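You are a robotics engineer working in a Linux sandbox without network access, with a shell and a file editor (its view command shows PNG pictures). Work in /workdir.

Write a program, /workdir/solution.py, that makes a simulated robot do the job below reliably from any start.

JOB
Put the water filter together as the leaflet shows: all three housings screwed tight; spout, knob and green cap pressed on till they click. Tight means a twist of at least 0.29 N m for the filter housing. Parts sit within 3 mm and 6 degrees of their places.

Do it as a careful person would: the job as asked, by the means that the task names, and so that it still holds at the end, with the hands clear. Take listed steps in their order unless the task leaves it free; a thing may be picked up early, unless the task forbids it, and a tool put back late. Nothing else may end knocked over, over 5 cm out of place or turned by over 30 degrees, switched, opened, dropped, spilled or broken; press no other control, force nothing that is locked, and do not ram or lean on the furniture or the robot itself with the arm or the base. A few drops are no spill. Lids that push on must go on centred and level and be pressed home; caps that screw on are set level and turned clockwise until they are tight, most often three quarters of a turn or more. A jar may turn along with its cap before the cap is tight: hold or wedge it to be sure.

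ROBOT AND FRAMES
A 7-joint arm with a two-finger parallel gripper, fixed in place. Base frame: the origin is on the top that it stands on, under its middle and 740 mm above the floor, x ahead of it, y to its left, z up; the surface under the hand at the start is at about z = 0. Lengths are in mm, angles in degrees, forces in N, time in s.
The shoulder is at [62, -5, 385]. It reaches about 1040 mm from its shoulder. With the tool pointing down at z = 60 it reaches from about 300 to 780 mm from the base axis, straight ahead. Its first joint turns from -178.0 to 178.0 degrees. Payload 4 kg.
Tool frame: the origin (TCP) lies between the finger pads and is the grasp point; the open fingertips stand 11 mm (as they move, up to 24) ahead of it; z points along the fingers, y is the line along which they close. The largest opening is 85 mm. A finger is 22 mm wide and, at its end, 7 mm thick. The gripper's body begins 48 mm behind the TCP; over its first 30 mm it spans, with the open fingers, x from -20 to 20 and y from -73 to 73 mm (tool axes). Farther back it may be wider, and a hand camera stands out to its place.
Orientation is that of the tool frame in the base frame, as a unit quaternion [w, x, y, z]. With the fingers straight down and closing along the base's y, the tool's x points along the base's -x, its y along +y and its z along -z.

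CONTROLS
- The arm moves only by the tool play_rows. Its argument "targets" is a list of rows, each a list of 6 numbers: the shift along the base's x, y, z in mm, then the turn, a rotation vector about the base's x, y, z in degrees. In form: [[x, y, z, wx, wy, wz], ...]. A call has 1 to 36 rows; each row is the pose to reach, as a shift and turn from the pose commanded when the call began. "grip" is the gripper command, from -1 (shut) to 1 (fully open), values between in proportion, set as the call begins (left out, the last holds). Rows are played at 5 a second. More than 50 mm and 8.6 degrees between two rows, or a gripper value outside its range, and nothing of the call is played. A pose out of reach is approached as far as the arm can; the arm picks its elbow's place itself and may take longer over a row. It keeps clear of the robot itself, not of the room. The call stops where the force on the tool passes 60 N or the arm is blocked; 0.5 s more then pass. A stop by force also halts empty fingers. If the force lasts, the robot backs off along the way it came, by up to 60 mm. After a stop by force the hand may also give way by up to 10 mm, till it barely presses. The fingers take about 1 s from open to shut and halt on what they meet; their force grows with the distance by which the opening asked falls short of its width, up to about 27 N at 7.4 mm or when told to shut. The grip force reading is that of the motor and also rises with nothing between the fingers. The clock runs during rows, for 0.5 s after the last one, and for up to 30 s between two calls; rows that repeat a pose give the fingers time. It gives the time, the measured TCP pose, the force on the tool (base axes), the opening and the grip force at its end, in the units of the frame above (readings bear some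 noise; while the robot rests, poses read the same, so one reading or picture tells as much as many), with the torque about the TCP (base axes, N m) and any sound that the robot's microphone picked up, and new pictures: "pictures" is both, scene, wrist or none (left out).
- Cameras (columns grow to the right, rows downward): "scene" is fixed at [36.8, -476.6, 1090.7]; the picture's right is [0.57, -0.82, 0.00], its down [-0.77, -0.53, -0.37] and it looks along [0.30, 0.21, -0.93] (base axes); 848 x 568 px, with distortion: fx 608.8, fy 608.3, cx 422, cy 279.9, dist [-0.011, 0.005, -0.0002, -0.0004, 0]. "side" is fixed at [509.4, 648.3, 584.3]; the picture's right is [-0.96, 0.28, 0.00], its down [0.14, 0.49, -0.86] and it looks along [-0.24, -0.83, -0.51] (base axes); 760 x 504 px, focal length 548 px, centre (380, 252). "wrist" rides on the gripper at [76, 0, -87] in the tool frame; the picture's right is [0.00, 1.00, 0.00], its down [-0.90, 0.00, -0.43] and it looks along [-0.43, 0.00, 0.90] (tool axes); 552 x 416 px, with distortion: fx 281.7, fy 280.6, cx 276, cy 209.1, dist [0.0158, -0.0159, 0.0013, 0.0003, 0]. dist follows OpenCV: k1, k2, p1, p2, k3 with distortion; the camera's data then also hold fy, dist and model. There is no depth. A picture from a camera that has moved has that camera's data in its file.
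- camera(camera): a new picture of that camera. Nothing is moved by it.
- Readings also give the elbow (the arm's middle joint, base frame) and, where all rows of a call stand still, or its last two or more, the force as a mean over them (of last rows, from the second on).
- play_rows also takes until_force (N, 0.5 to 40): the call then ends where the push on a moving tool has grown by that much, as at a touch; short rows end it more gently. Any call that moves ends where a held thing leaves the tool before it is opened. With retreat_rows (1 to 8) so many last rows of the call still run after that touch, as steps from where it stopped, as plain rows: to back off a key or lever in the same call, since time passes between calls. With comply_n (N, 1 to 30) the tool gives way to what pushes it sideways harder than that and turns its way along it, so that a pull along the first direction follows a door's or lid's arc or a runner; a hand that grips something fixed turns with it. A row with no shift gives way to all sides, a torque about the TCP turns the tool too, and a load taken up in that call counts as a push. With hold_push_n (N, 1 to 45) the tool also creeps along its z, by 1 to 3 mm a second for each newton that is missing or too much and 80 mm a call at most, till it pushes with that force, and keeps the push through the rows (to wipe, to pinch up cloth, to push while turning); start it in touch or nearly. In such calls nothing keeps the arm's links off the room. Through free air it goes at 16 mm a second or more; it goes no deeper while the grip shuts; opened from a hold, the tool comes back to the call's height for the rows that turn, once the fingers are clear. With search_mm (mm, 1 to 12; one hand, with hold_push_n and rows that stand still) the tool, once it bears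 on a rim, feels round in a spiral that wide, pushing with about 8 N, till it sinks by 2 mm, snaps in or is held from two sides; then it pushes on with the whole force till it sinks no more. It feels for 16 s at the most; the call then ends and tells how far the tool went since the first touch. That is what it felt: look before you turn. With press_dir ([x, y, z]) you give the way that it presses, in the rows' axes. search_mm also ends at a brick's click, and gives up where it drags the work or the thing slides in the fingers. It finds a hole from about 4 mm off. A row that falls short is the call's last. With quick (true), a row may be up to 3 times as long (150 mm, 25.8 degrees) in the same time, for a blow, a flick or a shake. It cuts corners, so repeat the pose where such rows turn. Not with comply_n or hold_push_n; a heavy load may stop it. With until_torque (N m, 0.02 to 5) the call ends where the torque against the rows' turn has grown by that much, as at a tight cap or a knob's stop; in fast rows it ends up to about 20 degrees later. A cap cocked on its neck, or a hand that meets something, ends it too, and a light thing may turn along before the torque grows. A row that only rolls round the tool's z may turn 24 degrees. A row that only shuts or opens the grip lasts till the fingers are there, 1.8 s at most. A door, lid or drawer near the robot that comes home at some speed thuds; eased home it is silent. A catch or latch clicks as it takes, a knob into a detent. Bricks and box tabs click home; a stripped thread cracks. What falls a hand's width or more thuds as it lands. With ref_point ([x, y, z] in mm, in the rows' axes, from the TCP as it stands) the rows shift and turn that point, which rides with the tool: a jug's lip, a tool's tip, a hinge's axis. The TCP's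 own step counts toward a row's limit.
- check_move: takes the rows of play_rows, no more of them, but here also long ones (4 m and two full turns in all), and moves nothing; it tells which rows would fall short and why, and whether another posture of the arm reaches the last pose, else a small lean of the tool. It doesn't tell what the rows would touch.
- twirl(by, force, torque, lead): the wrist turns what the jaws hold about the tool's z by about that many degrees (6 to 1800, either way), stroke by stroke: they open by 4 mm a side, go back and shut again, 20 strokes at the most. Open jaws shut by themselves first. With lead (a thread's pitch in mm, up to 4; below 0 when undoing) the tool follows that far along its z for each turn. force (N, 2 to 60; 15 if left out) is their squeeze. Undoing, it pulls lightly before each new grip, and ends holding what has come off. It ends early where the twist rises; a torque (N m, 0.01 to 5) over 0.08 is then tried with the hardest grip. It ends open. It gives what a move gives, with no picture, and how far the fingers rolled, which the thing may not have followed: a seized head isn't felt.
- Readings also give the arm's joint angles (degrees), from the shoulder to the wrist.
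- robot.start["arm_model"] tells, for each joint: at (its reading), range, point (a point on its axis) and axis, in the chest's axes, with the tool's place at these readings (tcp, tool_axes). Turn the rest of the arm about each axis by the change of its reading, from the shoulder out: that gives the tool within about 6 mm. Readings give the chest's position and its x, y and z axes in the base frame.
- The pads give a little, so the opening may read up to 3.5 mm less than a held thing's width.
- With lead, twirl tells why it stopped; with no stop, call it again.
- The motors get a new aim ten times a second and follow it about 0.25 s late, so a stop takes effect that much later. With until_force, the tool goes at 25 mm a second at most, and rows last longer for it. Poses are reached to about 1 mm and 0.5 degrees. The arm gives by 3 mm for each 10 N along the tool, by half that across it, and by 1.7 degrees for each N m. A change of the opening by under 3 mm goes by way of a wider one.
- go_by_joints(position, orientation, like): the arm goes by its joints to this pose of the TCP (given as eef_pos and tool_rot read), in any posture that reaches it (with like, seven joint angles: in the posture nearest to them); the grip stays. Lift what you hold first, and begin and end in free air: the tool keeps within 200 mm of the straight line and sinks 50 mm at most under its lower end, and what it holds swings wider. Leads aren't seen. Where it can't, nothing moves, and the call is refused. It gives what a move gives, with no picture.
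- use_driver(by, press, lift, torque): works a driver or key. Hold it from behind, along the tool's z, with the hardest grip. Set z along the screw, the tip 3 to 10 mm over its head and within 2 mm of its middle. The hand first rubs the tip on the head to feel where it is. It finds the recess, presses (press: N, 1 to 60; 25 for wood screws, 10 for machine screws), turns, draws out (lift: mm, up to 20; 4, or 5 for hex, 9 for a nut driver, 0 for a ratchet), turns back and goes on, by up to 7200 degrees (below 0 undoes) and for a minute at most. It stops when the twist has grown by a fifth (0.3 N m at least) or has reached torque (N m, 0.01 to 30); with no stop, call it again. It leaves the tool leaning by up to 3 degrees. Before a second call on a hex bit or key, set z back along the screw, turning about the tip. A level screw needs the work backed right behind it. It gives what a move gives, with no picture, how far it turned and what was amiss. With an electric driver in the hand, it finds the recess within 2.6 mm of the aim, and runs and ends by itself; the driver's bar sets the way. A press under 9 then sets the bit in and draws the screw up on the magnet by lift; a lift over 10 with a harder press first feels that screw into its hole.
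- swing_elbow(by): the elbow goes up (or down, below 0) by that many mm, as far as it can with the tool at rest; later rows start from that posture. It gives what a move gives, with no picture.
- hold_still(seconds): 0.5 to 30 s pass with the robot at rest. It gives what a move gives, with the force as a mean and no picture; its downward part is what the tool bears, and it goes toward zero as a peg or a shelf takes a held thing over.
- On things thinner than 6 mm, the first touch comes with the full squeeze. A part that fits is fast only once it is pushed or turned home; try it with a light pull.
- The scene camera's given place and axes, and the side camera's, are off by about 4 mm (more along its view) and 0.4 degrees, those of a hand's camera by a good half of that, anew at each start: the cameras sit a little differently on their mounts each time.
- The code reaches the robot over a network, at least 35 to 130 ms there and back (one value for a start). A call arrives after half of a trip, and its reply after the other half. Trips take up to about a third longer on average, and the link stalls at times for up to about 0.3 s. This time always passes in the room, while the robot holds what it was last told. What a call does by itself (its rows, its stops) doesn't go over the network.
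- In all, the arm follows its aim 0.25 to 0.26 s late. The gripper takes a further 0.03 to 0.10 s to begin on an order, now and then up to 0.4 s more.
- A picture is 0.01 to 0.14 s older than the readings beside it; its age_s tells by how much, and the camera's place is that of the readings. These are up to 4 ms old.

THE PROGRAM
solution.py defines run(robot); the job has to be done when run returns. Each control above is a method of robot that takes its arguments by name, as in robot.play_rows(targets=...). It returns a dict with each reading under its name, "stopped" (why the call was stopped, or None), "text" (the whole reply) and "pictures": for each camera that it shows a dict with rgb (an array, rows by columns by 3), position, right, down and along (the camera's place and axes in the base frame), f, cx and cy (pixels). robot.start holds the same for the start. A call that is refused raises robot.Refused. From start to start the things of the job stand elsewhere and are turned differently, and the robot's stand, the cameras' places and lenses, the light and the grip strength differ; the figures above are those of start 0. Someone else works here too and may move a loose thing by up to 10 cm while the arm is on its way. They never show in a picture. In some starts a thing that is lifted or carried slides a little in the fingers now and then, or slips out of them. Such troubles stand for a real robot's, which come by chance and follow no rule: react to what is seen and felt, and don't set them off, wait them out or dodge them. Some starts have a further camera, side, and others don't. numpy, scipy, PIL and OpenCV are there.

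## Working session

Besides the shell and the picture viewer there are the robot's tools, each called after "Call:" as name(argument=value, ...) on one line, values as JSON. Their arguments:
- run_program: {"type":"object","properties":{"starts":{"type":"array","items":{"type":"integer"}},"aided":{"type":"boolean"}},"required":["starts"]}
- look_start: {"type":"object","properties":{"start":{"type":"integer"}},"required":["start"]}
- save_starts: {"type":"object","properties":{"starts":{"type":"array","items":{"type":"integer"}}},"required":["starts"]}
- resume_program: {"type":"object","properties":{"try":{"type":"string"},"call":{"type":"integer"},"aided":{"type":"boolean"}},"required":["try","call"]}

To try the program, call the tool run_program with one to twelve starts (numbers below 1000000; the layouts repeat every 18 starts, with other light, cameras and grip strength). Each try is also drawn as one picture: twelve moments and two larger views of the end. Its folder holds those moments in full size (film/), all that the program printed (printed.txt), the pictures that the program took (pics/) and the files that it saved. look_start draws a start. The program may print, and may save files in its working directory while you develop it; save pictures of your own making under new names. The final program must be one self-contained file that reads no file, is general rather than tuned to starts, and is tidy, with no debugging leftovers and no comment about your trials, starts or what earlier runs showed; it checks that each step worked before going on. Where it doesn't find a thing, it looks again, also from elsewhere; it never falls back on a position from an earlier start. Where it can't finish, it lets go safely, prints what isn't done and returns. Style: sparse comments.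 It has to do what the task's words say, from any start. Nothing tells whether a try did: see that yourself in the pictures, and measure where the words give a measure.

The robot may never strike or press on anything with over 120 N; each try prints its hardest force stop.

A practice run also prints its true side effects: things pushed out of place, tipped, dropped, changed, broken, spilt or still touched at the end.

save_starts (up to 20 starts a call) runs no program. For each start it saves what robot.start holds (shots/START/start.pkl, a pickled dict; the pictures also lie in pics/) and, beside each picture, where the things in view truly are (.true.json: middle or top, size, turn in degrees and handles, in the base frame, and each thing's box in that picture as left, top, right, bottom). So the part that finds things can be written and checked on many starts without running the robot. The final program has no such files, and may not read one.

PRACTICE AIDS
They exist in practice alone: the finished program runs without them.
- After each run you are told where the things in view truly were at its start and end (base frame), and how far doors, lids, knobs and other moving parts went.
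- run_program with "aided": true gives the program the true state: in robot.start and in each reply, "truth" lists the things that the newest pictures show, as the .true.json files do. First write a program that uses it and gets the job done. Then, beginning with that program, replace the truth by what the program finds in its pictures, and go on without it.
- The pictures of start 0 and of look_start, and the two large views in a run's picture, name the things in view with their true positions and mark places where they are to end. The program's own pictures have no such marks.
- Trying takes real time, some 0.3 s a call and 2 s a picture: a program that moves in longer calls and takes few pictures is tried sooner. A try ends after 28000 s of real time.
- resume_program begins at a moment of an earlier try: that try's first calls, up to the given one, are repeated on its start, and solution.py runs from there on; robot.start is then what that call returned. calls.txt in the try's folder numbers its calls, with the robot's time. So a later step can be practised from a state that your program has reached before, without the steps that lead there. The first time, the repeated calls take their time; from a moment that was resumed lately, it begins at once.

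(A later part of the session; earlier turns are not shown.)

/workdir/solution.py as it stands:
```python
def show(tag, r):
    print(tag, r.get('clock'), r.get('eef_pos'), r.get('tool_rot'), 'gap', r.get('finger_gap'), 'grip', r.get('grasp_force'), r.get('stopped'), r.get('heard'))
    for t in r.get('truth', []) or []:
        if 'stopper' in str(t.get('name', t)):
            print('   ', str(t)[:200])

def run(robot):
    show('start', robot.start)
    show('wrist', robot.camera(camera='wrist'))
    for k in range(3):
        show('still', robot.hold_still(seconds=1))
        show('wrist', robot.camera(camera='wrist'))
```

View /tmp/045_start10810.png

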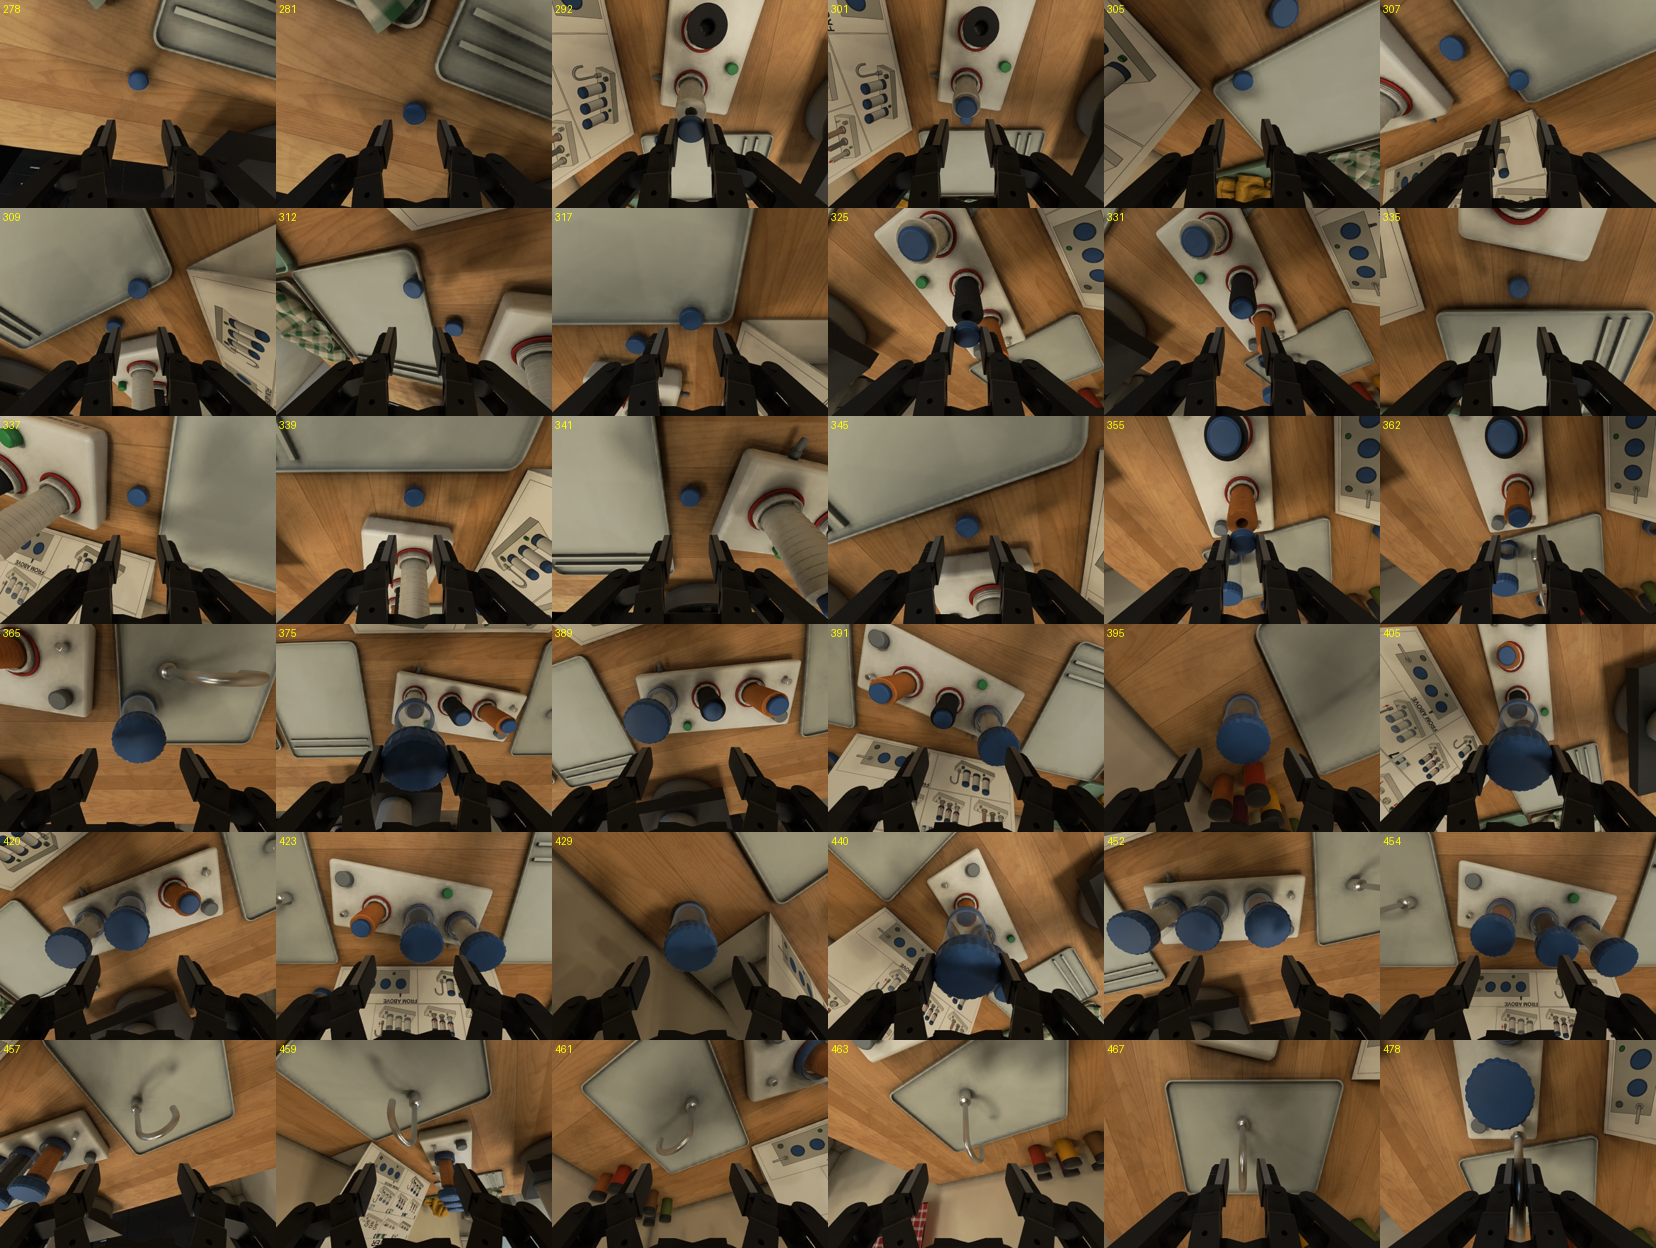

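View /tmp/046_start10811.png

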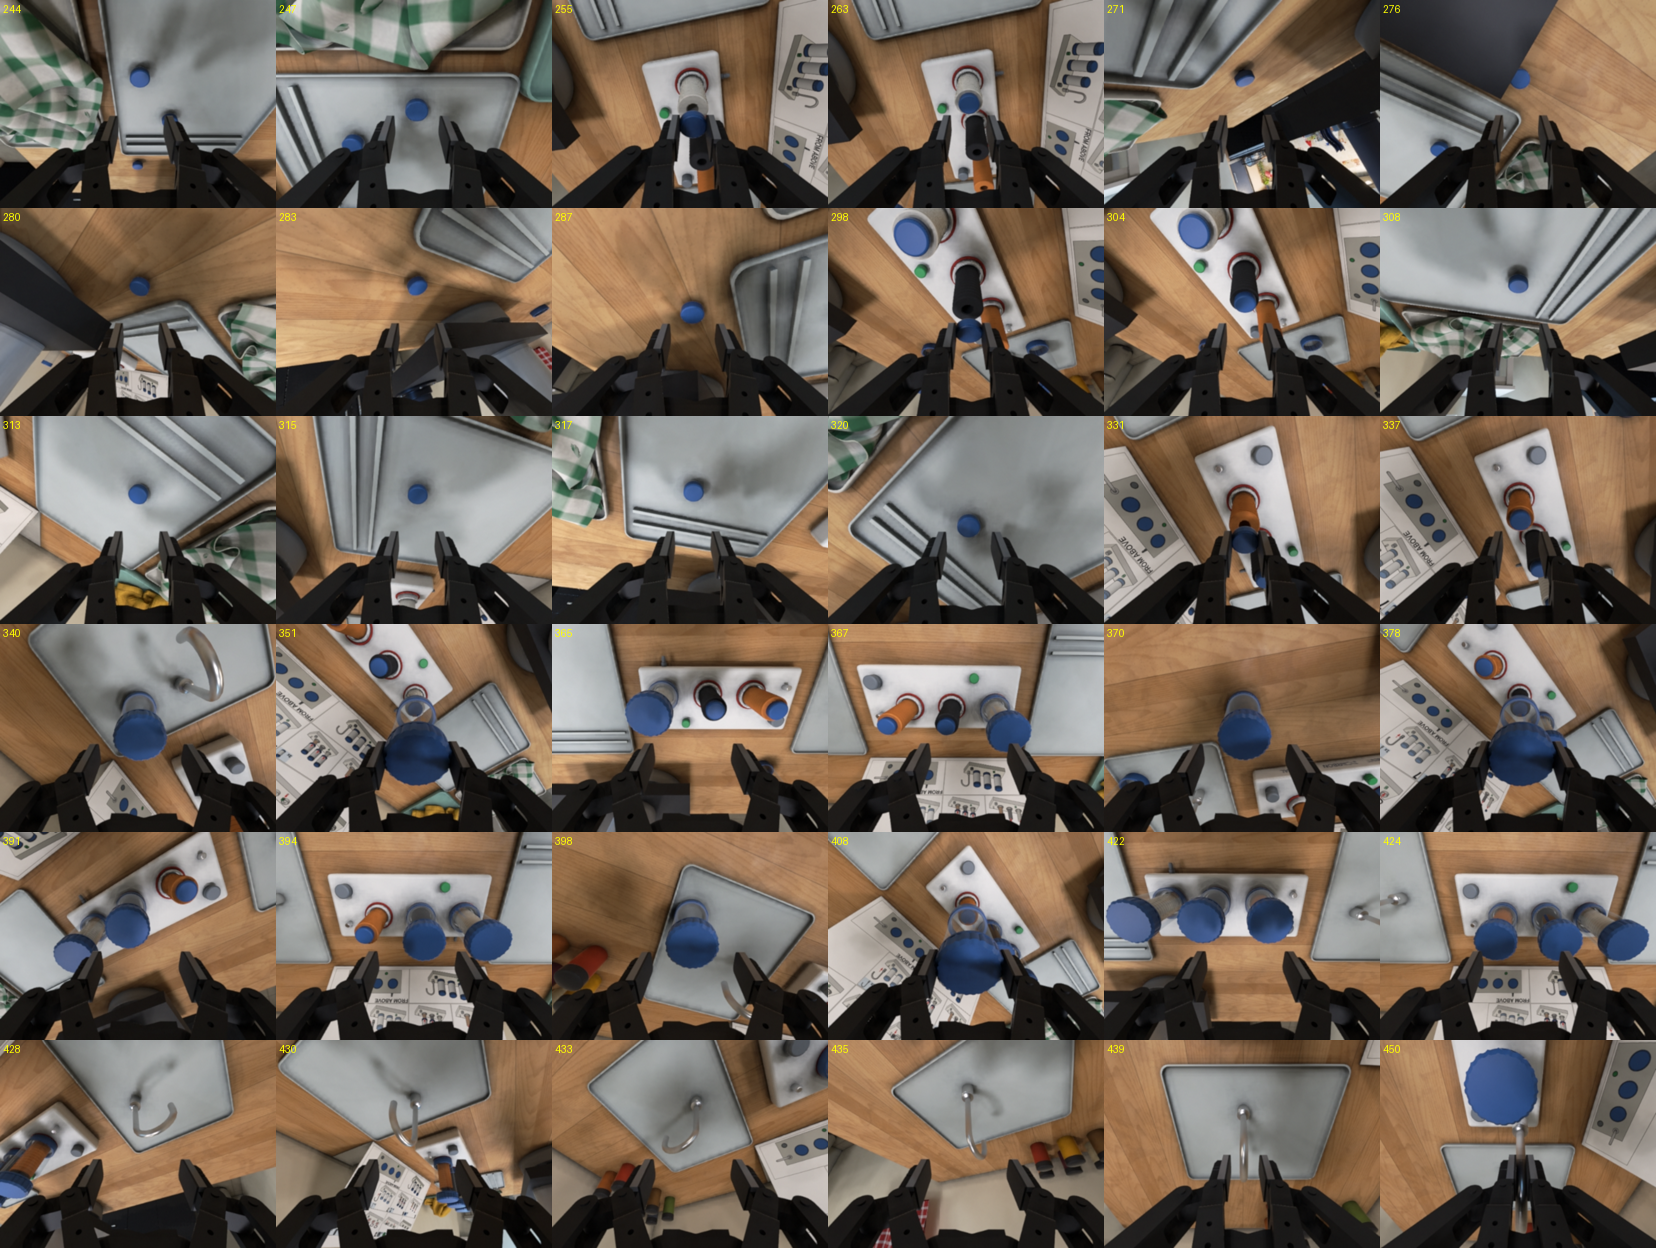

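Call:
resume_program(try="046_start10814", call=316, aided=true)

```text
start 10814: the program ran to its end; ended at 692 s after 7 calls; force stops 0; side effects: wf bung2 on the floor; picture: runs/047_start10814/film.png
truly, at the start (base frame, mm): water filter base middle [331.0, 352.0, 29.0], turned 90.0 degrees; sealing ring middle [219.0, 776.0, 14.0], turned -90.0 degrees; sediment cartridge middle [386.0, 678.0, 50.0], turned 176.0 degrees; cartridge stopper middle [278.0, 620.0, 12.0], turned 13.0 degrees; sealing ring middle [219.0, 695.0, 14.0], turned -90.0 degrees; carbon cartridge middle [445.0, 345.0, 46.0], turned 179.0 degrees; cartridge stopper middle [456.0, 561.0, 9.0], turned 97.0 degrees; sealing ring middle [219.0, 614.0, 14.0], turned -90.0 degrees; mineral cartridge middle [561.0, 685.0, 46.0], turned 20.0 degrees; cartridge stopper middle [414.0, 607.0, 12.0], turned -79.0 degrees; filter housing middle [460.0, 55.0, 64.0], turned -98.0 degrees; filter housing middle [283.0, -96.0, 64.0], turned 91.0 degrees; filter housing middle [467.0, -23.0, 64.0], turned 80.0 degrees; filter spout middle [332.0, 9.0, 74.0], turned -98.0 degrees; flow knob middle [363.0, -80.0, 14.0], turned -27.0 degrees; vent cap middle [223.0, 358.0, 7.0], turned 78.0 degrees
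truly, at the end (base frame, mm): water filter base middle [331.0, 352.0, 29.0], turned 90.0 degrees; sealing ring middle [326.0, 416.0, 42.0], turned -49.0 degrees; sediment cartridge middle [326.0, 244.0, 86.0], turned -125.0 degrees; cartridge stopper middle [326.0, 330.0, 133.0], turned -16.0 degrees; sealing ring middle [326.0, 244.0, 42.0], turned -31.0 degrees; carbon cartridge middle [325.0, 331.0, 86.0], turned 148.0 degrees; cartridge stopper middle [-483.0, 316.0, -727.0], turned 175.0 degrees; sealing ring middle [325.0, 330.0, 42.0], turned -129.0 degrees; mineral cartridge middle [327.0, 416.0, 86.0], turned 75.0 degrees; cartridge stopper middle [326.0, 245.0, 133.0], turned -149.0 degrees; filter housing middle [460.0, 55.0, 64.0], turned -98.0 degrees; filter housing middle [283.0, -96.0, 64.0], turned 91.0 degrees; filter housing middle [467.0, -23.0, 64.0], turned 80.0 degrees; filter spout middle [332.0, 9.0, 74.0], turned -98.0 degrees; flow knob middle [377.0, 474.0, 51.0], turned -27.0 degrees; vent cap middle [384.0, 287.0, 47.0], turned 2.0 degrees
 133.0], 'size': [26.0, 26.0, 16.0], 'yaw': -16.0, 'tilt': 0, 'foot_top_z': [125.0, 142.0]}
    {'name': 'cartridge stopper', 'centre': [27.0, 285.0, 13.0], 'size': [26.0, 26.0, 16.0], 'yaw': -5.0, 'tilt': 90, 'foot_top_z': [-3.0, 29.0]}
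    {'name': 'cartridge stopper', 'centre': [326.0, 245.0, 133.0], 'size': [26.0, 26.0, 16.0], 'yaw': -149.0, 'tilt': 0, 'foot_top_z': [125.0, 142.0]}
still 690.6 [326.7, 416.5, 264.3] [-0.002, 0.502, 0.865, 0.001] gap 0.0 grip 30.8 None thud, thud
    {'name': 'cartridge stopper', 'centre': [326.0, 330.0, 133.0], 'size': [26.0, 26.0, 16.0], 'yaw': -16.0, 'tilt': 0, 'foot_top_z': [125.0, 142.0]}
    {'name': 'cartridge stopper', 'centre': [-316.0, 303.0, -705.0], 'size': [26.0, 26.0, 16.0], 'yaw': -1.0, 'tilt': 89, 'foot_top_z': [-721.0, -689.0]}
    {'name': 'cartridge stopper', 'centre': [326.0, 245.0, 133.0], 'size': [26.0, 26.0, 16.0], 'yaw': -149.0, 'tilt': 0, 'foot_top_z': [125.0, 142.0]}
wrist None None None gap None grip None None None
    {'name': 'cartridge stopper', 'centre': [326.0, 330.0, 133.0], 'size': [26.0, 26.0, 16.0], 'yaw': -16.0, 'tilt': 0, 'foot_top_z': [125.0, 142.0]}
    {'name': 'cartridge stopper', 'centre': [-327.0, 303.0, -723.0], 'size': [26.0, 26.0, 16.0], 'yaw': 176.0, 'tilt': 90, 'foot_top_z': [-741.0, -705.0]}
    {'name': 'cartridge stopper', 'centre': [326.0, 245.0, 133.0], 'size': [26.0, 26.0, 16.0], 'yaw': -149.0, 'tilt': 0, 'foot_top_z': [125.0, 142.0]}
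still 692.2 [326.7, 416.5, 264.3] [-0.002, 0.502, 0.865, 0.001] gap 0.0 grip 31.1 None None
    {'name': 'cartridge stopper', 'centre': [326.0, 330.0, 133.0], 'size': [26.0, 26.0, 16.0], 'yaw': -16.0, 'tilt': 0, 'foot_top_z': [125.0, 142.0]}
    {'name': 'cartridge stopper', 'centre': [-478.0, 315.0, -727.0], 'size': [26.0, 26.0, 16.0], 'yaw': -5.0, 'tilt': 90, 'foot_top_z': [-744.0, -710.0]}
    {'name': 'cartridge stopper', 'centre': [326.0, 245.0, 133.0], 'size': [26.0, 26.0, 16.0], 'yaw': -149.0, 'tilt': 0, 'foot_top_z': [125.0, 142.0]}
wrist None None None gap None grip None None None
    {'name': 'cartridge stopper', 'centre': [326.0, 330.0, 133.0], 'size': [26.0, 26.0, 16.0], 'yaw': -16.0, 'tilt': 0, 'foot_top_z': [125.0, 142.0]}
    {'name': 'cartridge stopper', 'centre': [-481.0, 315.0, -727.0], 'size': [26.0, 26.0, 16.0], 'yaw': -5.0, 'tilt': 90, 'foot_top_z': [-741.0, -713.0]}
    {'name': 'cartridge stopper', 'centre': [326.0, 245.0, 133.0], 'size': [26.0, 26.0, 16.0], 'yaw': -149.0, 'tilt': 0, 'foot_top_z': [125.0, 142.0]}
```

```bash
cd /workdir && cp old/final_045.py solution.py && cut -c1-170 runs/047_start10814/printed.txt | head -16; ls runs/047_start10814/pics | tail
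```

```text
start 687.3 [326.7, 416.5, 264.4] [-0.001, 0.502, 0.865, 0.0] gap 24.9 grip 38.5 None None
    {'name': 'cartridge stopper', 'centre': [326.0, 330.0, 133.0], 'size': [26.0, 26.0, 16.0], 'yaw': -16.0, 'tilt': 0, 'foot_top_z': [125.0, 142.0]}
    {'name': 'cartridge stopper', 'centre': [327.0, 415.0, 236.0], 'size': [26.0, 26.0, 16.0], 'yaw': 131.0, 'tilt': 2, 'foot_top_z': [227.0, 245.0]}
    {'name': 'cartridge stopper', 'centre': [326.0, 245.0, 133.0], 'size': [26.0, 26.0, 16.0], 'yaw': -149.0, 'tilt': 0, 'foot_top_z': [125.0, 142.0]}
wrist None None None gap None grip None None None
    {'name': 'cartridge stopper', 'centre': [326.0, 330.0, 133.0], 'size': [26.0, 26.0, 16.0], 'yaw': -16.0, 'tilt': 0, 'foot_top_z': [125.0, 142.0]}
    {'name': 'cartridge stopper', 'centre': [327.0, 415.0, 236.0], 'size': [26.0, 26.0, 16.0], 'yaw': 131.0, 'tilt': 2, 'foot_top_z': [227.0, 244.0]}
    {'name': 'cartridge stopper', 'centre': [326.0, 245.0, 133.0], 'size': [26.0, 26.0, 16.0], 'yaw': -149.0, 'tilt': 0, 'foot_top_z': [125.0, 142.0]}
still 688.9 [326.7, 416.5, 264.3] [-0.002, 0.502, 0.865, 0.001] gap 0.0 grip 30.6 None thud, thud
    {'name': 'cartridge stopper', 'centre': [326.0, 330.0, 133.0], 'size': [26.0, 26.0, 16.0], 'yaw': -16.0, 'tilt': 0, 'foot_top_z': [125.0, 142.0]}
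    {'name': 'cartridge stopper', 'centre': [45.0, 283.0, 13.0], 'size': [26.0, 26.0, 16.0], 'yaw': 1.0, 'tilt': 93, 'foot_top_z': [-5.0, 32.0]}
    {'name': 'cartridge stopper', 'centre': [326.0, 245.0, 133.0], 'size': [26.0, 26.0, 16.0], 'yaw': -149.0, 'tilt': 0, 'foot_top_z': [125.0, 142.0]}
wrist None None None gap None grip None None None
    {'name': 'cartridge stopper', 'centre': [326.0, 330.0, 133.0], 'size': [26.0, 26.0, 16.0], 'yaw': -16.0, 'tilt': 0, 'foot_top_z': [125.0, 142.0]}
    {'name': 'cartridge stopper', 'centre': [27.0, 285.0, 13.0], 'size': [26.0, 26.0, 16.0], 'yaw': -5.0, 'tilt': 90, 'foot_top_z': [-3.0, 29.0]}
    {'name': 'cartridge stopper', 'centre': [326.0, 245.0, 133.0], 'size': [26.0, 26.0, 16.0], 'yaw': -149.0, 'tilt': 0, 'foot_top_z': [125.0, 142.0]}
362_wrist.json
362_wrist.png
365_wrist.json
365_wrist.png
367_wrist.json
367_wrist.png
369_wrist.json
369_wrist.png
```

```bash
cd /workdir && cmp solution.py old/final_045.py && echo same && grep -nE "self\.say|self\.debug|truth|open\(|imwrite|pickle" solution.py; grep -n "print(" solution.py
```

```text
same
1787:                print(f'Trying again, as {trouble}.')
1812:        print(f'Giving up, as {reason}. Not fitted:', ', '.join(seat.kind.name for seat in fitter.open_seats()))
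1814:        print('The water filter is put together.')
```

Call:
run_program(starts=[10801,10803,10806,10807,10808,10813], aided=false)

```text
start 10801: the program ran to its end; ended at 1233 s after 421 calls; force stops 0; side effects: none; picture: runs/048_start10801/film.png
truly, at the start (base frame, mm): water filter base middle [363.0, -123.0, 29.0], turned -95.0 degrees; sealing ring middle [219.0, 276.0, 14.0], turned -90.0 degrees; sediment cartridge middle [457.0, 229.0, 50.0], turned 75.0 degrees; cartridge stopper middle [75.0, 314.0, 8.0], turned -57.0 degrees; sealing ring middle [219.0, 195.0, 14.0], turned -90.0 degrees; carbon cartridge middle [441.0, 139.0, 50.0], turned -100.0 degrees; cartridge stopper middle [373.0, 83.0, 13.0], turned -158.0 degrees; sealing ring middle [219.0, 114.0, 14.0], turned -90.0 degrees; mineral cartridge middle [385.0, 280.0, 50.0], turned 21.0 degrees; cartridge stopper middle [312.0, 227.0, 12.0], turned -100.0 degrees; filter housing middle [408.0, -363.0, 64.0], turned -11.0 degrees; filter housing middle [186.0, -500.0, 64.0], turned 95.0 degrees; filter housing middle [394.0, -463.0, 64.0], turned -60.0 degrees; filter spout middle [269.0, -424.0, 74.0], turned -90.0 degrees; flow knob middle [191.0, -284.0, 10.0], turned -71.0 degrees; vent cap middle [525.0, -472.0, 7.0], turned -119.0 degrees
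truly, at the end (base frame, mm): water filter base middle [358.0, -123.0, 29.0], turned -96.0 degrees; sealing ring middle [372.0, -16.0, 42.0], turned -166.0 degrees; sediment cartridge middle [373.0, -15.0, 86.0], turned 69.0 degrees; cartridge stopper middle [365.0, -101.0, 133.0], turned -173.0 degrees; sealing ring middle [364.0, -100.0, 42.0], turned -134.0 degrees; carbon cartridge middle [364.0, -102.0, 86.0], turned -88.0 degrees; cartridge stopper middle [356.0, -187.0, 133.0], turned -170.0 degrees; sealing ring middle [356.0, -188.0, 42.0], turned -144.0 degrees; mineral cartridge middle [355.0, -186.0, 86.0], turned -84.0 degrees; cartridge stopper middle [373.0, -15.0, 133.0], turned 174.0 degrees; filter housing middle [373.0, -16.0, 103.0], turned 62.0 degrees; filter housing middle [356.0, -187.0, 103.0], turned 116.0 degrees; filter housing middle [364.0, -101.0, 103.0], turned -67.0 degrees; filter spout middle [363.0, -277.0, 111.0], turned -95.0 degrees; flow knob middle [300.0, -239.0, 51.0], turned -46.0 degrees; vent cap middle [311.0, -52.0, 47.0], turned -35.0 degrees
Trying again, as a move ended early: the held thing left the tool; the commanded pose is now the measured one.
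The water filter is put together.

start 10803: the program ran to its end; ended at 1173 s after 394 calls; force stops 0; side effects: none; picture: runs/048_start10803/film.png
truly, at the start (base frame, mm): water filter base middle [309.0, -108.0, 29.0], turned -137.0 degrees; sealing ring middle [562.0, 252.0, 14.0], turned -135.0 degrees; sediment cartridge middle [517.0, -120.0, 46.0], turned 165.0 degrees; cartridge stopper middle [442.0, 367.0, 8.0], turned 74.0 degrees; sealing ring middle [505.0, 195.0, 14.0], turned -135.0 degrees; carbon cartridge middle [560.0, 18.0, 50.0], turned -121.0 degrees; cartridge stopper middle [796.0, -25.0, 8.0], turned 113.0 degrees; sealing ring middle [448.0, 137.0, 14.0], turned -135.0 degrees; mineral cartridge middle [684.0, -72.0, 46.0], turned 125.0 degrees; cartridge stopper middle [665.0, 148.0, 12.0], turned -100.0 degrees; filter housing middle [12.0, -240.0, 64.0], turned 105.0 degrees; filter housing middle [-35.0, -471.0, 60.0], turned 98.0 degrees; filter housing middle [225.0, -550.0, 60.0], turned -83.0 degrees; filter spout middle [94.0, -303.0, 74.0], turned -133.0 degrees; flow knob middle [150.0, -237.0, 14.0], turned 53.0 degrees; vent cap middle [102.0, -354.0, 11.0], turned -90.0 degrees
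truly, at the end (base frame, mm): water filter base middle [306.0, -106.0, 29.0], turned -138.0 degrees; sealing ring middle [261.0, -152.0, 42.0], turned 173.0 degrees; sediment cartridge middle [390.0, -37.0, 86.0], turned -163.0 degrees; cartridge stopper middle [324.0, -95.0, 133.0], turned 66.0 degrees; sealing ring middle [326.0, -94.0, 42.0], turned -157.0 degrees; carbon cartridge middle [325.0, -95.0, 86.0], turned -109.0 degrees; cartridge stopper middle [261.0, -151.0, 133.0], turned -165.0 degrees; sealing ring middle [390.0, -37.0, 42.0], turned 151.0 degrees; mineral cartridge middle [260.0, -151.0, 86.0], turned 166.0 degrees; cartridge stopper middle [389.0, -37.0, 133.0], turned -69.0 degrees; filter housing middle [261.0, -152.0, 103.0], turned -172.0 degrees; filter housing middle [325.0, -95.0, 103.0], turned 143.0 degrees; filter housing middle [389.0, -37.0, 103.0], turned 34.0 degrees; filter spout middle [205.0, -224.0, 111.0], turned -138.0 degrees; flow knob middle [185.0, -154.0, 51.0], turned 34.0 degrees; vent cap middle [318.0, -23.0, 47.0], turned -78.0 degrees
The water filter is put together.

start 10806: the program ran to its end; ended at 626 s after 258 calls; force stops 0; side effects: none; picture: runs/048_start10806/film.png
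truly, at the start (base frame, mm): water filter base middle [277.0, 265.0, 29.0], turned 90.0 degrees; sealing ring middle [219.0, 676.0, 14.0], turned -90.0 degrees; sediment cartridge middle [390.0, 519.0, 50.0], turned -171.0 degrees; cartridge stopper middle [534.0, 634.0, 8.0], turned 105.0 degrees; sealing ring middle [219.0, 595.0, 14.0], turned -90.0 degrees; carbon cartridge middle [426.0, 281.0, 46.0], turned 163.0 degrees; cartridge stopper middle [375.0, 628.0, 12.0], turned 34.0 degrees; sealing ring middle [219.0, 514.0, 14.0], turned -90.0 degrees; mineral cartridge middle [13.0, 666.0, 46.0], turned 7.0 degrees; cartridge stopper middle [434.0, 578.0, 12.0], turned -71.0 degrees; filter housing middle [411.0, -25.0, 64.0], turned -171.0 degrees; filter housing middle [223.0, -172.0, 64.0], turned -102.0 degrees; filter housing middle [263.0, -255.0, 60.0], turned -11.0 degrees; filter spout middle [321.0, -79.0, 74.0], turned -88.0 degrees; flow knob middle [399.0, 81.0, 10.0], turned 175.0 degrees; vent cap middle [431.0, -132.0, 11.0], turned 44.0 degrees
truly, at the end (base frame, mm): water filter base middle [277.0, 265.0, 29.0], turned 90.0 degrees; sealing ring middle [272.0, 243.0, 42.0], turned 89.0 degrees; sediment cartridge middle [390.0, 519.0, 50.0], turned -171.0 degrees; cartridge stopper middle [534.0, 634.0, 8.0], turned 105.0 degrees; sealing ring middle [271.0, 157.0, 42.0], turned -139.0 degrees; carbon cartridge middle [426.0, 281.0, 46.0], turned 163.0 degrees; cartridge stopper middle [375.0, 628.0, 12.0], turned 34.0 degrees; sealing ring middle [363.0, 505.0, 33.0], turned 89.0 degrees; mineral cartridge middle [13.0, 666.0, 46.0], turned 7.0 degrees; cartridge stopper middle [434.0, 578.0, 12.0], turned -71.0 degrees; filter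 housing middle [411.0, -25.0, 64.0], turned -171.0 degrees; filter housing middle [223.0, -172.0, 64.0], turned -102.0 degrees; filter housing middle [263.0, -255.0, 60.0], turned -11.0 degrees; filter spout middle [321.0, -79.0, 74.0], turned -88.0 degrees; flow knob middle [324.0, 387.0, 51.0], turned -115.0 degrees; vent cap middle [331.0, 200.0, 47.0], turned 149.0 degrees
Trying again, as a move ended early: the held thing left the tool; the commanded pose is now the measured one.
Trying again, as the ring was missed.
Trying again, as a move ended early: the held thing left the tool; the commanded pose is now the measured one.
Giving up, as the ring was not found. Not fitted: ring, sediment cartridge, carbon cartridge, mineral cartridge, stopper, stopper, stopper, housing, housing, housing, spout

start 10807: the program ran to its end; ended at 1250 s after 431 calls; force stops 0; side effects: none; picture: runs/048_start10807/film.png
truly, at the start (base frame, mm): water filter base middle [327.0, -196.0, 29.0], turned 97.0 degrees; sealing ring middle [219.0, 226.0, 14.0], turned -90.0 degrees; sediment cartridge middle [339.0, 223.0, 50.0], turned 23.0 degrees; cartridge stopper middle [275.0, 215.0, 12.0], turned 93.0 degrees; sealing ring middle [219.0, 145.0, 14.0], turned -90.0 degrees; carbon cartridge middle [417.0, 92.0, 50.0], turned -54.0 degrees; cartridge stopper middle [381.0, 7.0, 9.0], turned -105.0 degrees; sealing ring middle [219.0, 64.0, 14.0], turned -90.0 degrees; mineral cartridge middle [498.0, 60.0, 46.0], turned 170.0 degrees; cartridge stopper middle [363.0, 163.0, 12.0], turned 92.0 degrees; filter housing middle [116.0, -341.0, 60.0], turned 164.0 degrees; filter housing middle [249.0, -598.0, 64.0], turned 9.0 degrees; filter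 housing middle [238.0, -470.0, 64.0], turned -48.0 degrees; filter spout middle [305.0, -505.0, 74.0], turned -90.0 degrees; flow knob middle [100.0, -513.0, 10.0], turned 112.0 degrees; vent cap middle [262.0, -679.0, 7.0], turned 173.0 degrees
truly, at the end (base frame, mm): water filter base middle [326.0, -196.0, 29.0], turned 97.0 degrees; sealing ring middle [335.0, -304.0, 42.0], turned -144.0 degrees; sediment cartridge middle [335.0, -304.0, 86.0], turned -140.0 degrees; cartridge stopper middle [324.0, -218.0, 133.0], turned -61.0 degrees; sealing ring middle [325.0, -218.0, 42.0], turned -102.0 degrees; carbon cartridge middle [325.0, -218.0, 86.0], turned -117.0 degrees; cartridge stopper middle [313.0, -134.0, 133.0], turned -155.0 degrees; sealing ring middle [314.0, -133.0, 42.0], turned -154.0 degrees; mineral cartridge middle [314.0, -133.0, 86.0], turned -9.0 degrees; cartridge stopper middle [335.0, -304.0, 133.0], turned 10.0 degrees; filter housing middle [324.0, -218.0, 103.0], turned -180.0 degrees; filter housing middle [314.0, -133.0, 103.0], turned -25.0 degrees; filter housing middle [334.0, -304.0, 103.0], turned -21.0 degrees; filter spout middle [287.0, -46.0, 111.0], turned 97.0 degrees; flow knob middle [356.0, -69.0, 51.0], turned 179.0 degrees; vent cap middle [387.0, -254.0, 47.0], turned -71.0 degrees
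Trying again, as the ring is held awkwardly.
The water filter is put together.

start 10808: the program ran to its end; ended at 1330 s after 453 calls; force stops 0; side effects: none; picture: runs/048_start10808/film.png
truly, at the start (base frame, mm): water filter base middle [291.0, -82.0, 29.0], turned 96.0 degrees; sealing ring middle [219.0, 326.0, 14.0], turned -90.0 degrees; sediment cartridge middle [378.0, 248.0, 50.0], turned -169.0 degrees; cartridge stopper middle [349.0, 298.0, 12.0], turned -13.0 degrees; sealing ring middle [219.0, 245.0, 14.0], turned -90.0 degrees; carbon cartridge middle [418.0, -180.0, 46.0], turned -10.0 degrees; cartridge stopper middle [291.0, 192.0, 12.0], turned 69.0 degrees; sealing ring middle [219.0, 164.0, 14.0], turned -90.0 degrees; mineral cartridge middle [588.0, 217.0, 46.0], turned 2.0 degrees; cartridge stopper middle [367.0, 146.0, 12.0], turned -49.0 degrees; filter housing middle [551.0, -431.0, 60.0], turned 17.0 degrees; filter housing middle [425.0, -379.0, 64.0], turned 25.0 degrees; filter housing middle [574.0, -517.0, 60.0], turned -171.0 degrees; filter spout middle [294.0, -410.0, 74.0], turned -88.0 degrees; flow knob middle [118.0, -267.0, 10.0], turned -141.0 degrees; vent cap middle [231.0, -486.0, 11.0], turned 177.0 degrees
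truly, at the end (base frame, mm): water filter base middle [316.0, -82.0, 29.0], turned 99.0 degrees; sealing ring middle [328.0, -189.0, 42.0], turned 120.0 degrees; sediment cartridge middle [329.0, -189.0, 86.0], turned 150.0 degrees; cartridge stopper middle [328.0, -189.0, 133.0], turned -94.0 degrees; sealing ring middle [315.0, -104.0, 42.0], turned -160.0 degrees; carbon cartridge middle [315.0, -104.0, 86.0], turned -40.0 degrees; cartridge stopper middle [302.0, -19.0, 133.0], turned 39.0 degrees; sealing ring middle [302.0, -18.0, 42.0], turned -170.0 degrees; mineral cartridge middle [302.0, -18.0, 86.0], turned -79.0 degrees; cartridge stopper middle [315.0, -103.0, 133.0], turned -131.0 degrees; filter housing middle [315.0, -104.0, 103.0], turned 24.0 degrees; filter housing middle [329.0, -189.0, 103.0], turned -10.0 degrees; filter housing middle [301.0, -19.0, 103.0], turned 96.0 degrees; filter spout middle [271.0, 67.0, 111.0], turned 100.0 degrees; flow knob middle [341.0, 46.0, 51.0], turned -52.0 degrees; vent cap middle [379.0, -137.0, 47.0], turned -173.0 degrees
The water filter is put together.

start 10813: the program ran to its end; ended at 1367 s after 483 calls; force stops 0; side effects: none; picture: runs/048_start10813/film.png
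truly, at the start (base frame, mm): water filter base middle [318.0, -116.0, 29.0], turned -130.0 degrees; sealing ring middle [562.0, 252.0, 14.0], turned -135.0 degrees; sediment cartridge middle [714.0, -47.0, 46.0], turned -90.0 degrees; cartridge stopper middle [661.0, 81.0, 12.0], turned 104.0 degrees; sealing ring middle [505.0, 195.0, 14.0], turned -135.0 degrees; carbon cartridge middle [565.0, 1.0, 50.0], turned -109.0 degrees; cartridge stopper middle [498.0, 432.0, 8.0], turned -119.0 degrees; sealing ring middle [448.0, 137.0, 14.0], turned -135.0 degrees; mineral cartridge middle [410.0, 85.0, 46.0], turned 52.0 degrees; cartridge stopper middle [520.0, -118.0, 8.0], turned -66.0 degrees; filter housing middle [-118.0, -391.0, 60.0], turned -64.0 degrees; filter housing middle [-146.0, -247.0, 60.0], turned -60.0 degrees; filter housing middle [311.0, -550.0, 60.0], turned 165.0 degrees; filter spout middle [106.0, -325.0, 74.0], turned -135.0 degrees; flow knob middle [69.0, -447.0, 14.0], turned -143.0 degrees; vent cap middle [115.0, -236.0, 11.0], turned 133.0 degrees
truly, at the end (base frame, mm): water filter base middle [319.0, -116.0, 29.0], turned -130.0 degrees; sealing ring middle [337.0, -102.0, 42.0], turned 170.0 degrees; sediment cartridge middle [392.0, -36.0, 86.0], turned -159.0 degrees; cartridge stopper middle [392.0, -35.0, 133.0], turned 39.0 degrees; sealing ring middle [282.0, -168.0, 42.0], turned 145.0 degrees; carbon cartridge middle [337.0, -103.0, 86.0], turned -169.0 degrees; cartridge stopper middle [281.0, -168.0, 133.0], turned 81.0 degrees; sealing ring middle [391.0, -36.0, 42.0], turned -141.0 degrees; mineral cartridge middle [281.0, -168.0, 86.0], turned -8.0 degrees; cartridge stopper middle [337.0, -102.0, 133.0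], turned -105.0 degrees; filter housing middle [391.0, -36.0, 103.0], turned 140.0 degrees; filter housing middle [281.0, -168.0, 103.0], turned 25.0 degrees; filter housing middle [336.0, -102.0, 103.0], turned 176.0 degrees; filter spout middle [236.0, -247.0, 111.0], turned -130.0 degrees; flow knob middle [206.0, -181.0, 51.0], turned -63.0 degrees; vent cap middle [319.0, -32.0, 47.0], turned 158.0 degrees
Trying again, as the ring is held awkwardly.
Trying again, as the stopper is not where it was.
The water filter is put together.
```

View /workdir/runs/048_start10806/film.png

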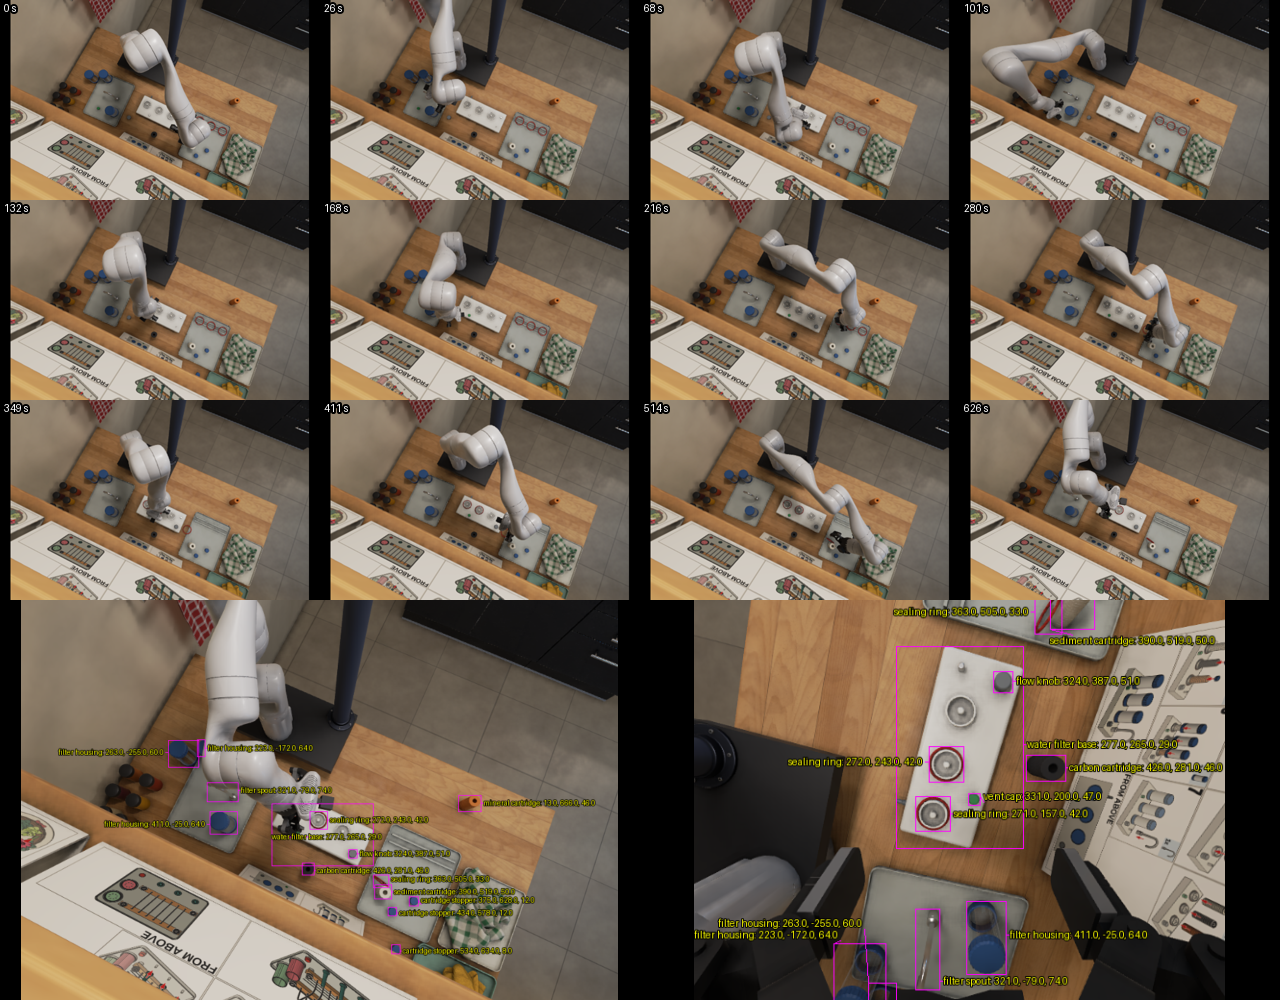

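```bash
cd /workdir && sed -n 95,258p runs/048_start10806/calls.txt | awk '{printf "%s:%s:%s  ", $1,$2,substr($4,1,4)} END{print ""}'; cat > dev/sheet.py <<'EOF'
import sys, glob, os
from PIL import Image, ImageDraw
run, a, b = sys.argv[1], int(sys.argv[2]), int(sys.argv[3])
cols = int(sys.argv[4]) if len(sys.argv) > 4 else 6
fs = [f for f in sorted(glob.glob(f'/workdir/runs/{run}/pics/*_wrist.png')) if a <= int(os.path.basename(f).split('_')[0]) <= b]
W = 1656 // cols; H = W * 416 // 552
m = Image.new('RGB', (W * cols, H * ((len(fs) + cols - 1) // cols)))
for i, f in enumerate(fs):
    im = Image.open(f).convert('RGB').resize((W, H))
    ImageDraw.Draw(im).text((3, 3), os.path.basename(f).split('_')[0], fill=(255, 255, 0))
    m.paste(im, ((i % cols) * W, (i // cols) * H))
m.save('/tmp/sheet.png'); print(len(fs))
EOF
python3 dev/sheet.py 048_start10806 110 400
```

```text
95:248.8:came  96:256.4:go_b  97:256.4:came  98:264.1:go_b  99:264.2:came  100:270.6:go_b  101:276.4:go_b  102:276.4:came  103:279.6:go_b  104:279.7:came  105:284.2:go_b  106:284.3:came  107:290.6:play  108:293.3:go_b  109:293.3:came  110:294.1:play  111:295.7:play  112:298.2:play  113:300.8:play  114:302.6:play  115:304.0:play  116:306.6:go_b  117:309.0:go_b  118:310.6:go_b  119:310.9:came  120:313.3:go_b  121:313.4:came  122:317.3:play  123:319.3:play  124:320.4:play  125:321.6:play  126:321.7:came  127:326.0:play  128:328.5:go_b  129:330.9:go_b  130:333.2:go_b  131:333.3:came  132:334.0:play  133:335.6:play  134:338.2:play  135:339.6:play  136:341.1:play  137:344.3:go_b  138:347.3:go_b  139:348.9:go_b  140:348.9:came  141:353.3:go_b  142:353.3:came  143:357.3:play  144:359.8:play  145:361.8:play  146:362.9:play  147:364.1:play  148:364.2:came  149:367.3:play  150:371.6:go_b  151:374.0:go_b  152:376.4:go_b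  153:376.4:came  154:377.2:play  155:379.0:play  156:381.5:play  157:383.3:play  158:385.9:play  159:387.4:play  160:388.6:play  161:395.0:go_b  162:395.0:came  163:404.9:go_b  164:405.0:came  165:411.0:go_b  166:411.0:came  167:417.9:go_b  168:417.9:came  169:422.2:go_b  170:422.2:came  171:425.1:go_b  172:425.1:came  173:429.8:go_b  174:429.9:came  175:431.4:go_b  176:435.2:go_b  177:436.4:go_b  178:436.4:came  179:439.9:play  180:444.9:go_b  181:450.0:go_b  182:450.0:came  183:450.8:play  184:452.5:play  185:455.1:play  186:457.0:play  187:458.3:play  188:460.0:go_b  189:462.6:hold  190:463.3:play  191:465.3:play  192:471.6:go_b  193:471.7:came  194:481.6:go_b  195:481.7:came  196:487.5:go_b  197:487.6:came  198:493.7:go_b  199:493.8:came  200:498.1:go_b  201:498.2:came  202:504.2:go_b  203:510.2:go_b  204:510.3:came  205:514.4:go_b  206:514.4:came  207:516.4:go_b  208:522.2:go_b  209:523.2:go_b  210:523.2:came  211:531.3:go_b  212:531.4:came  213:537.7:go_b  214:537.8:came  215:547.5:go_b  216:547.5:came  217:552.6:go_b  218:552.7:came  219:558.7:go_b  220:564.7:go_b  221:564.8:came  222:568.3:go_b  223:572.3:go_b  224:572.4:came  225:575.2:go_b  226:576.1:go_b  227:576.2:came  228:582.5:go_b  229:582.5:came  230:585.0:go_b  231:585.0:came  232:587.4:go_b  233:587.5:came  234:591.6:go_b  235:591.6:came  236:594.5:go_b  237:594.5:came  238:598.0:go_b  239:598.1:came  240:600.8:go_b  241:602.7:go_b  242:602.7:came  243:604.9:go_b  244:606.4:go_b  245:606.5:came  246:608.6:go_b  247:610.5:go_b  248:610.5:came  249:612.5:go_b  250:614.6:go_b  251:616.7:go_b  252:616.8:came  253:619.5:play  254:621.7:go_b  255:623.9:go_b  256:626.0:go_b  257:626.1:came  
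52
```

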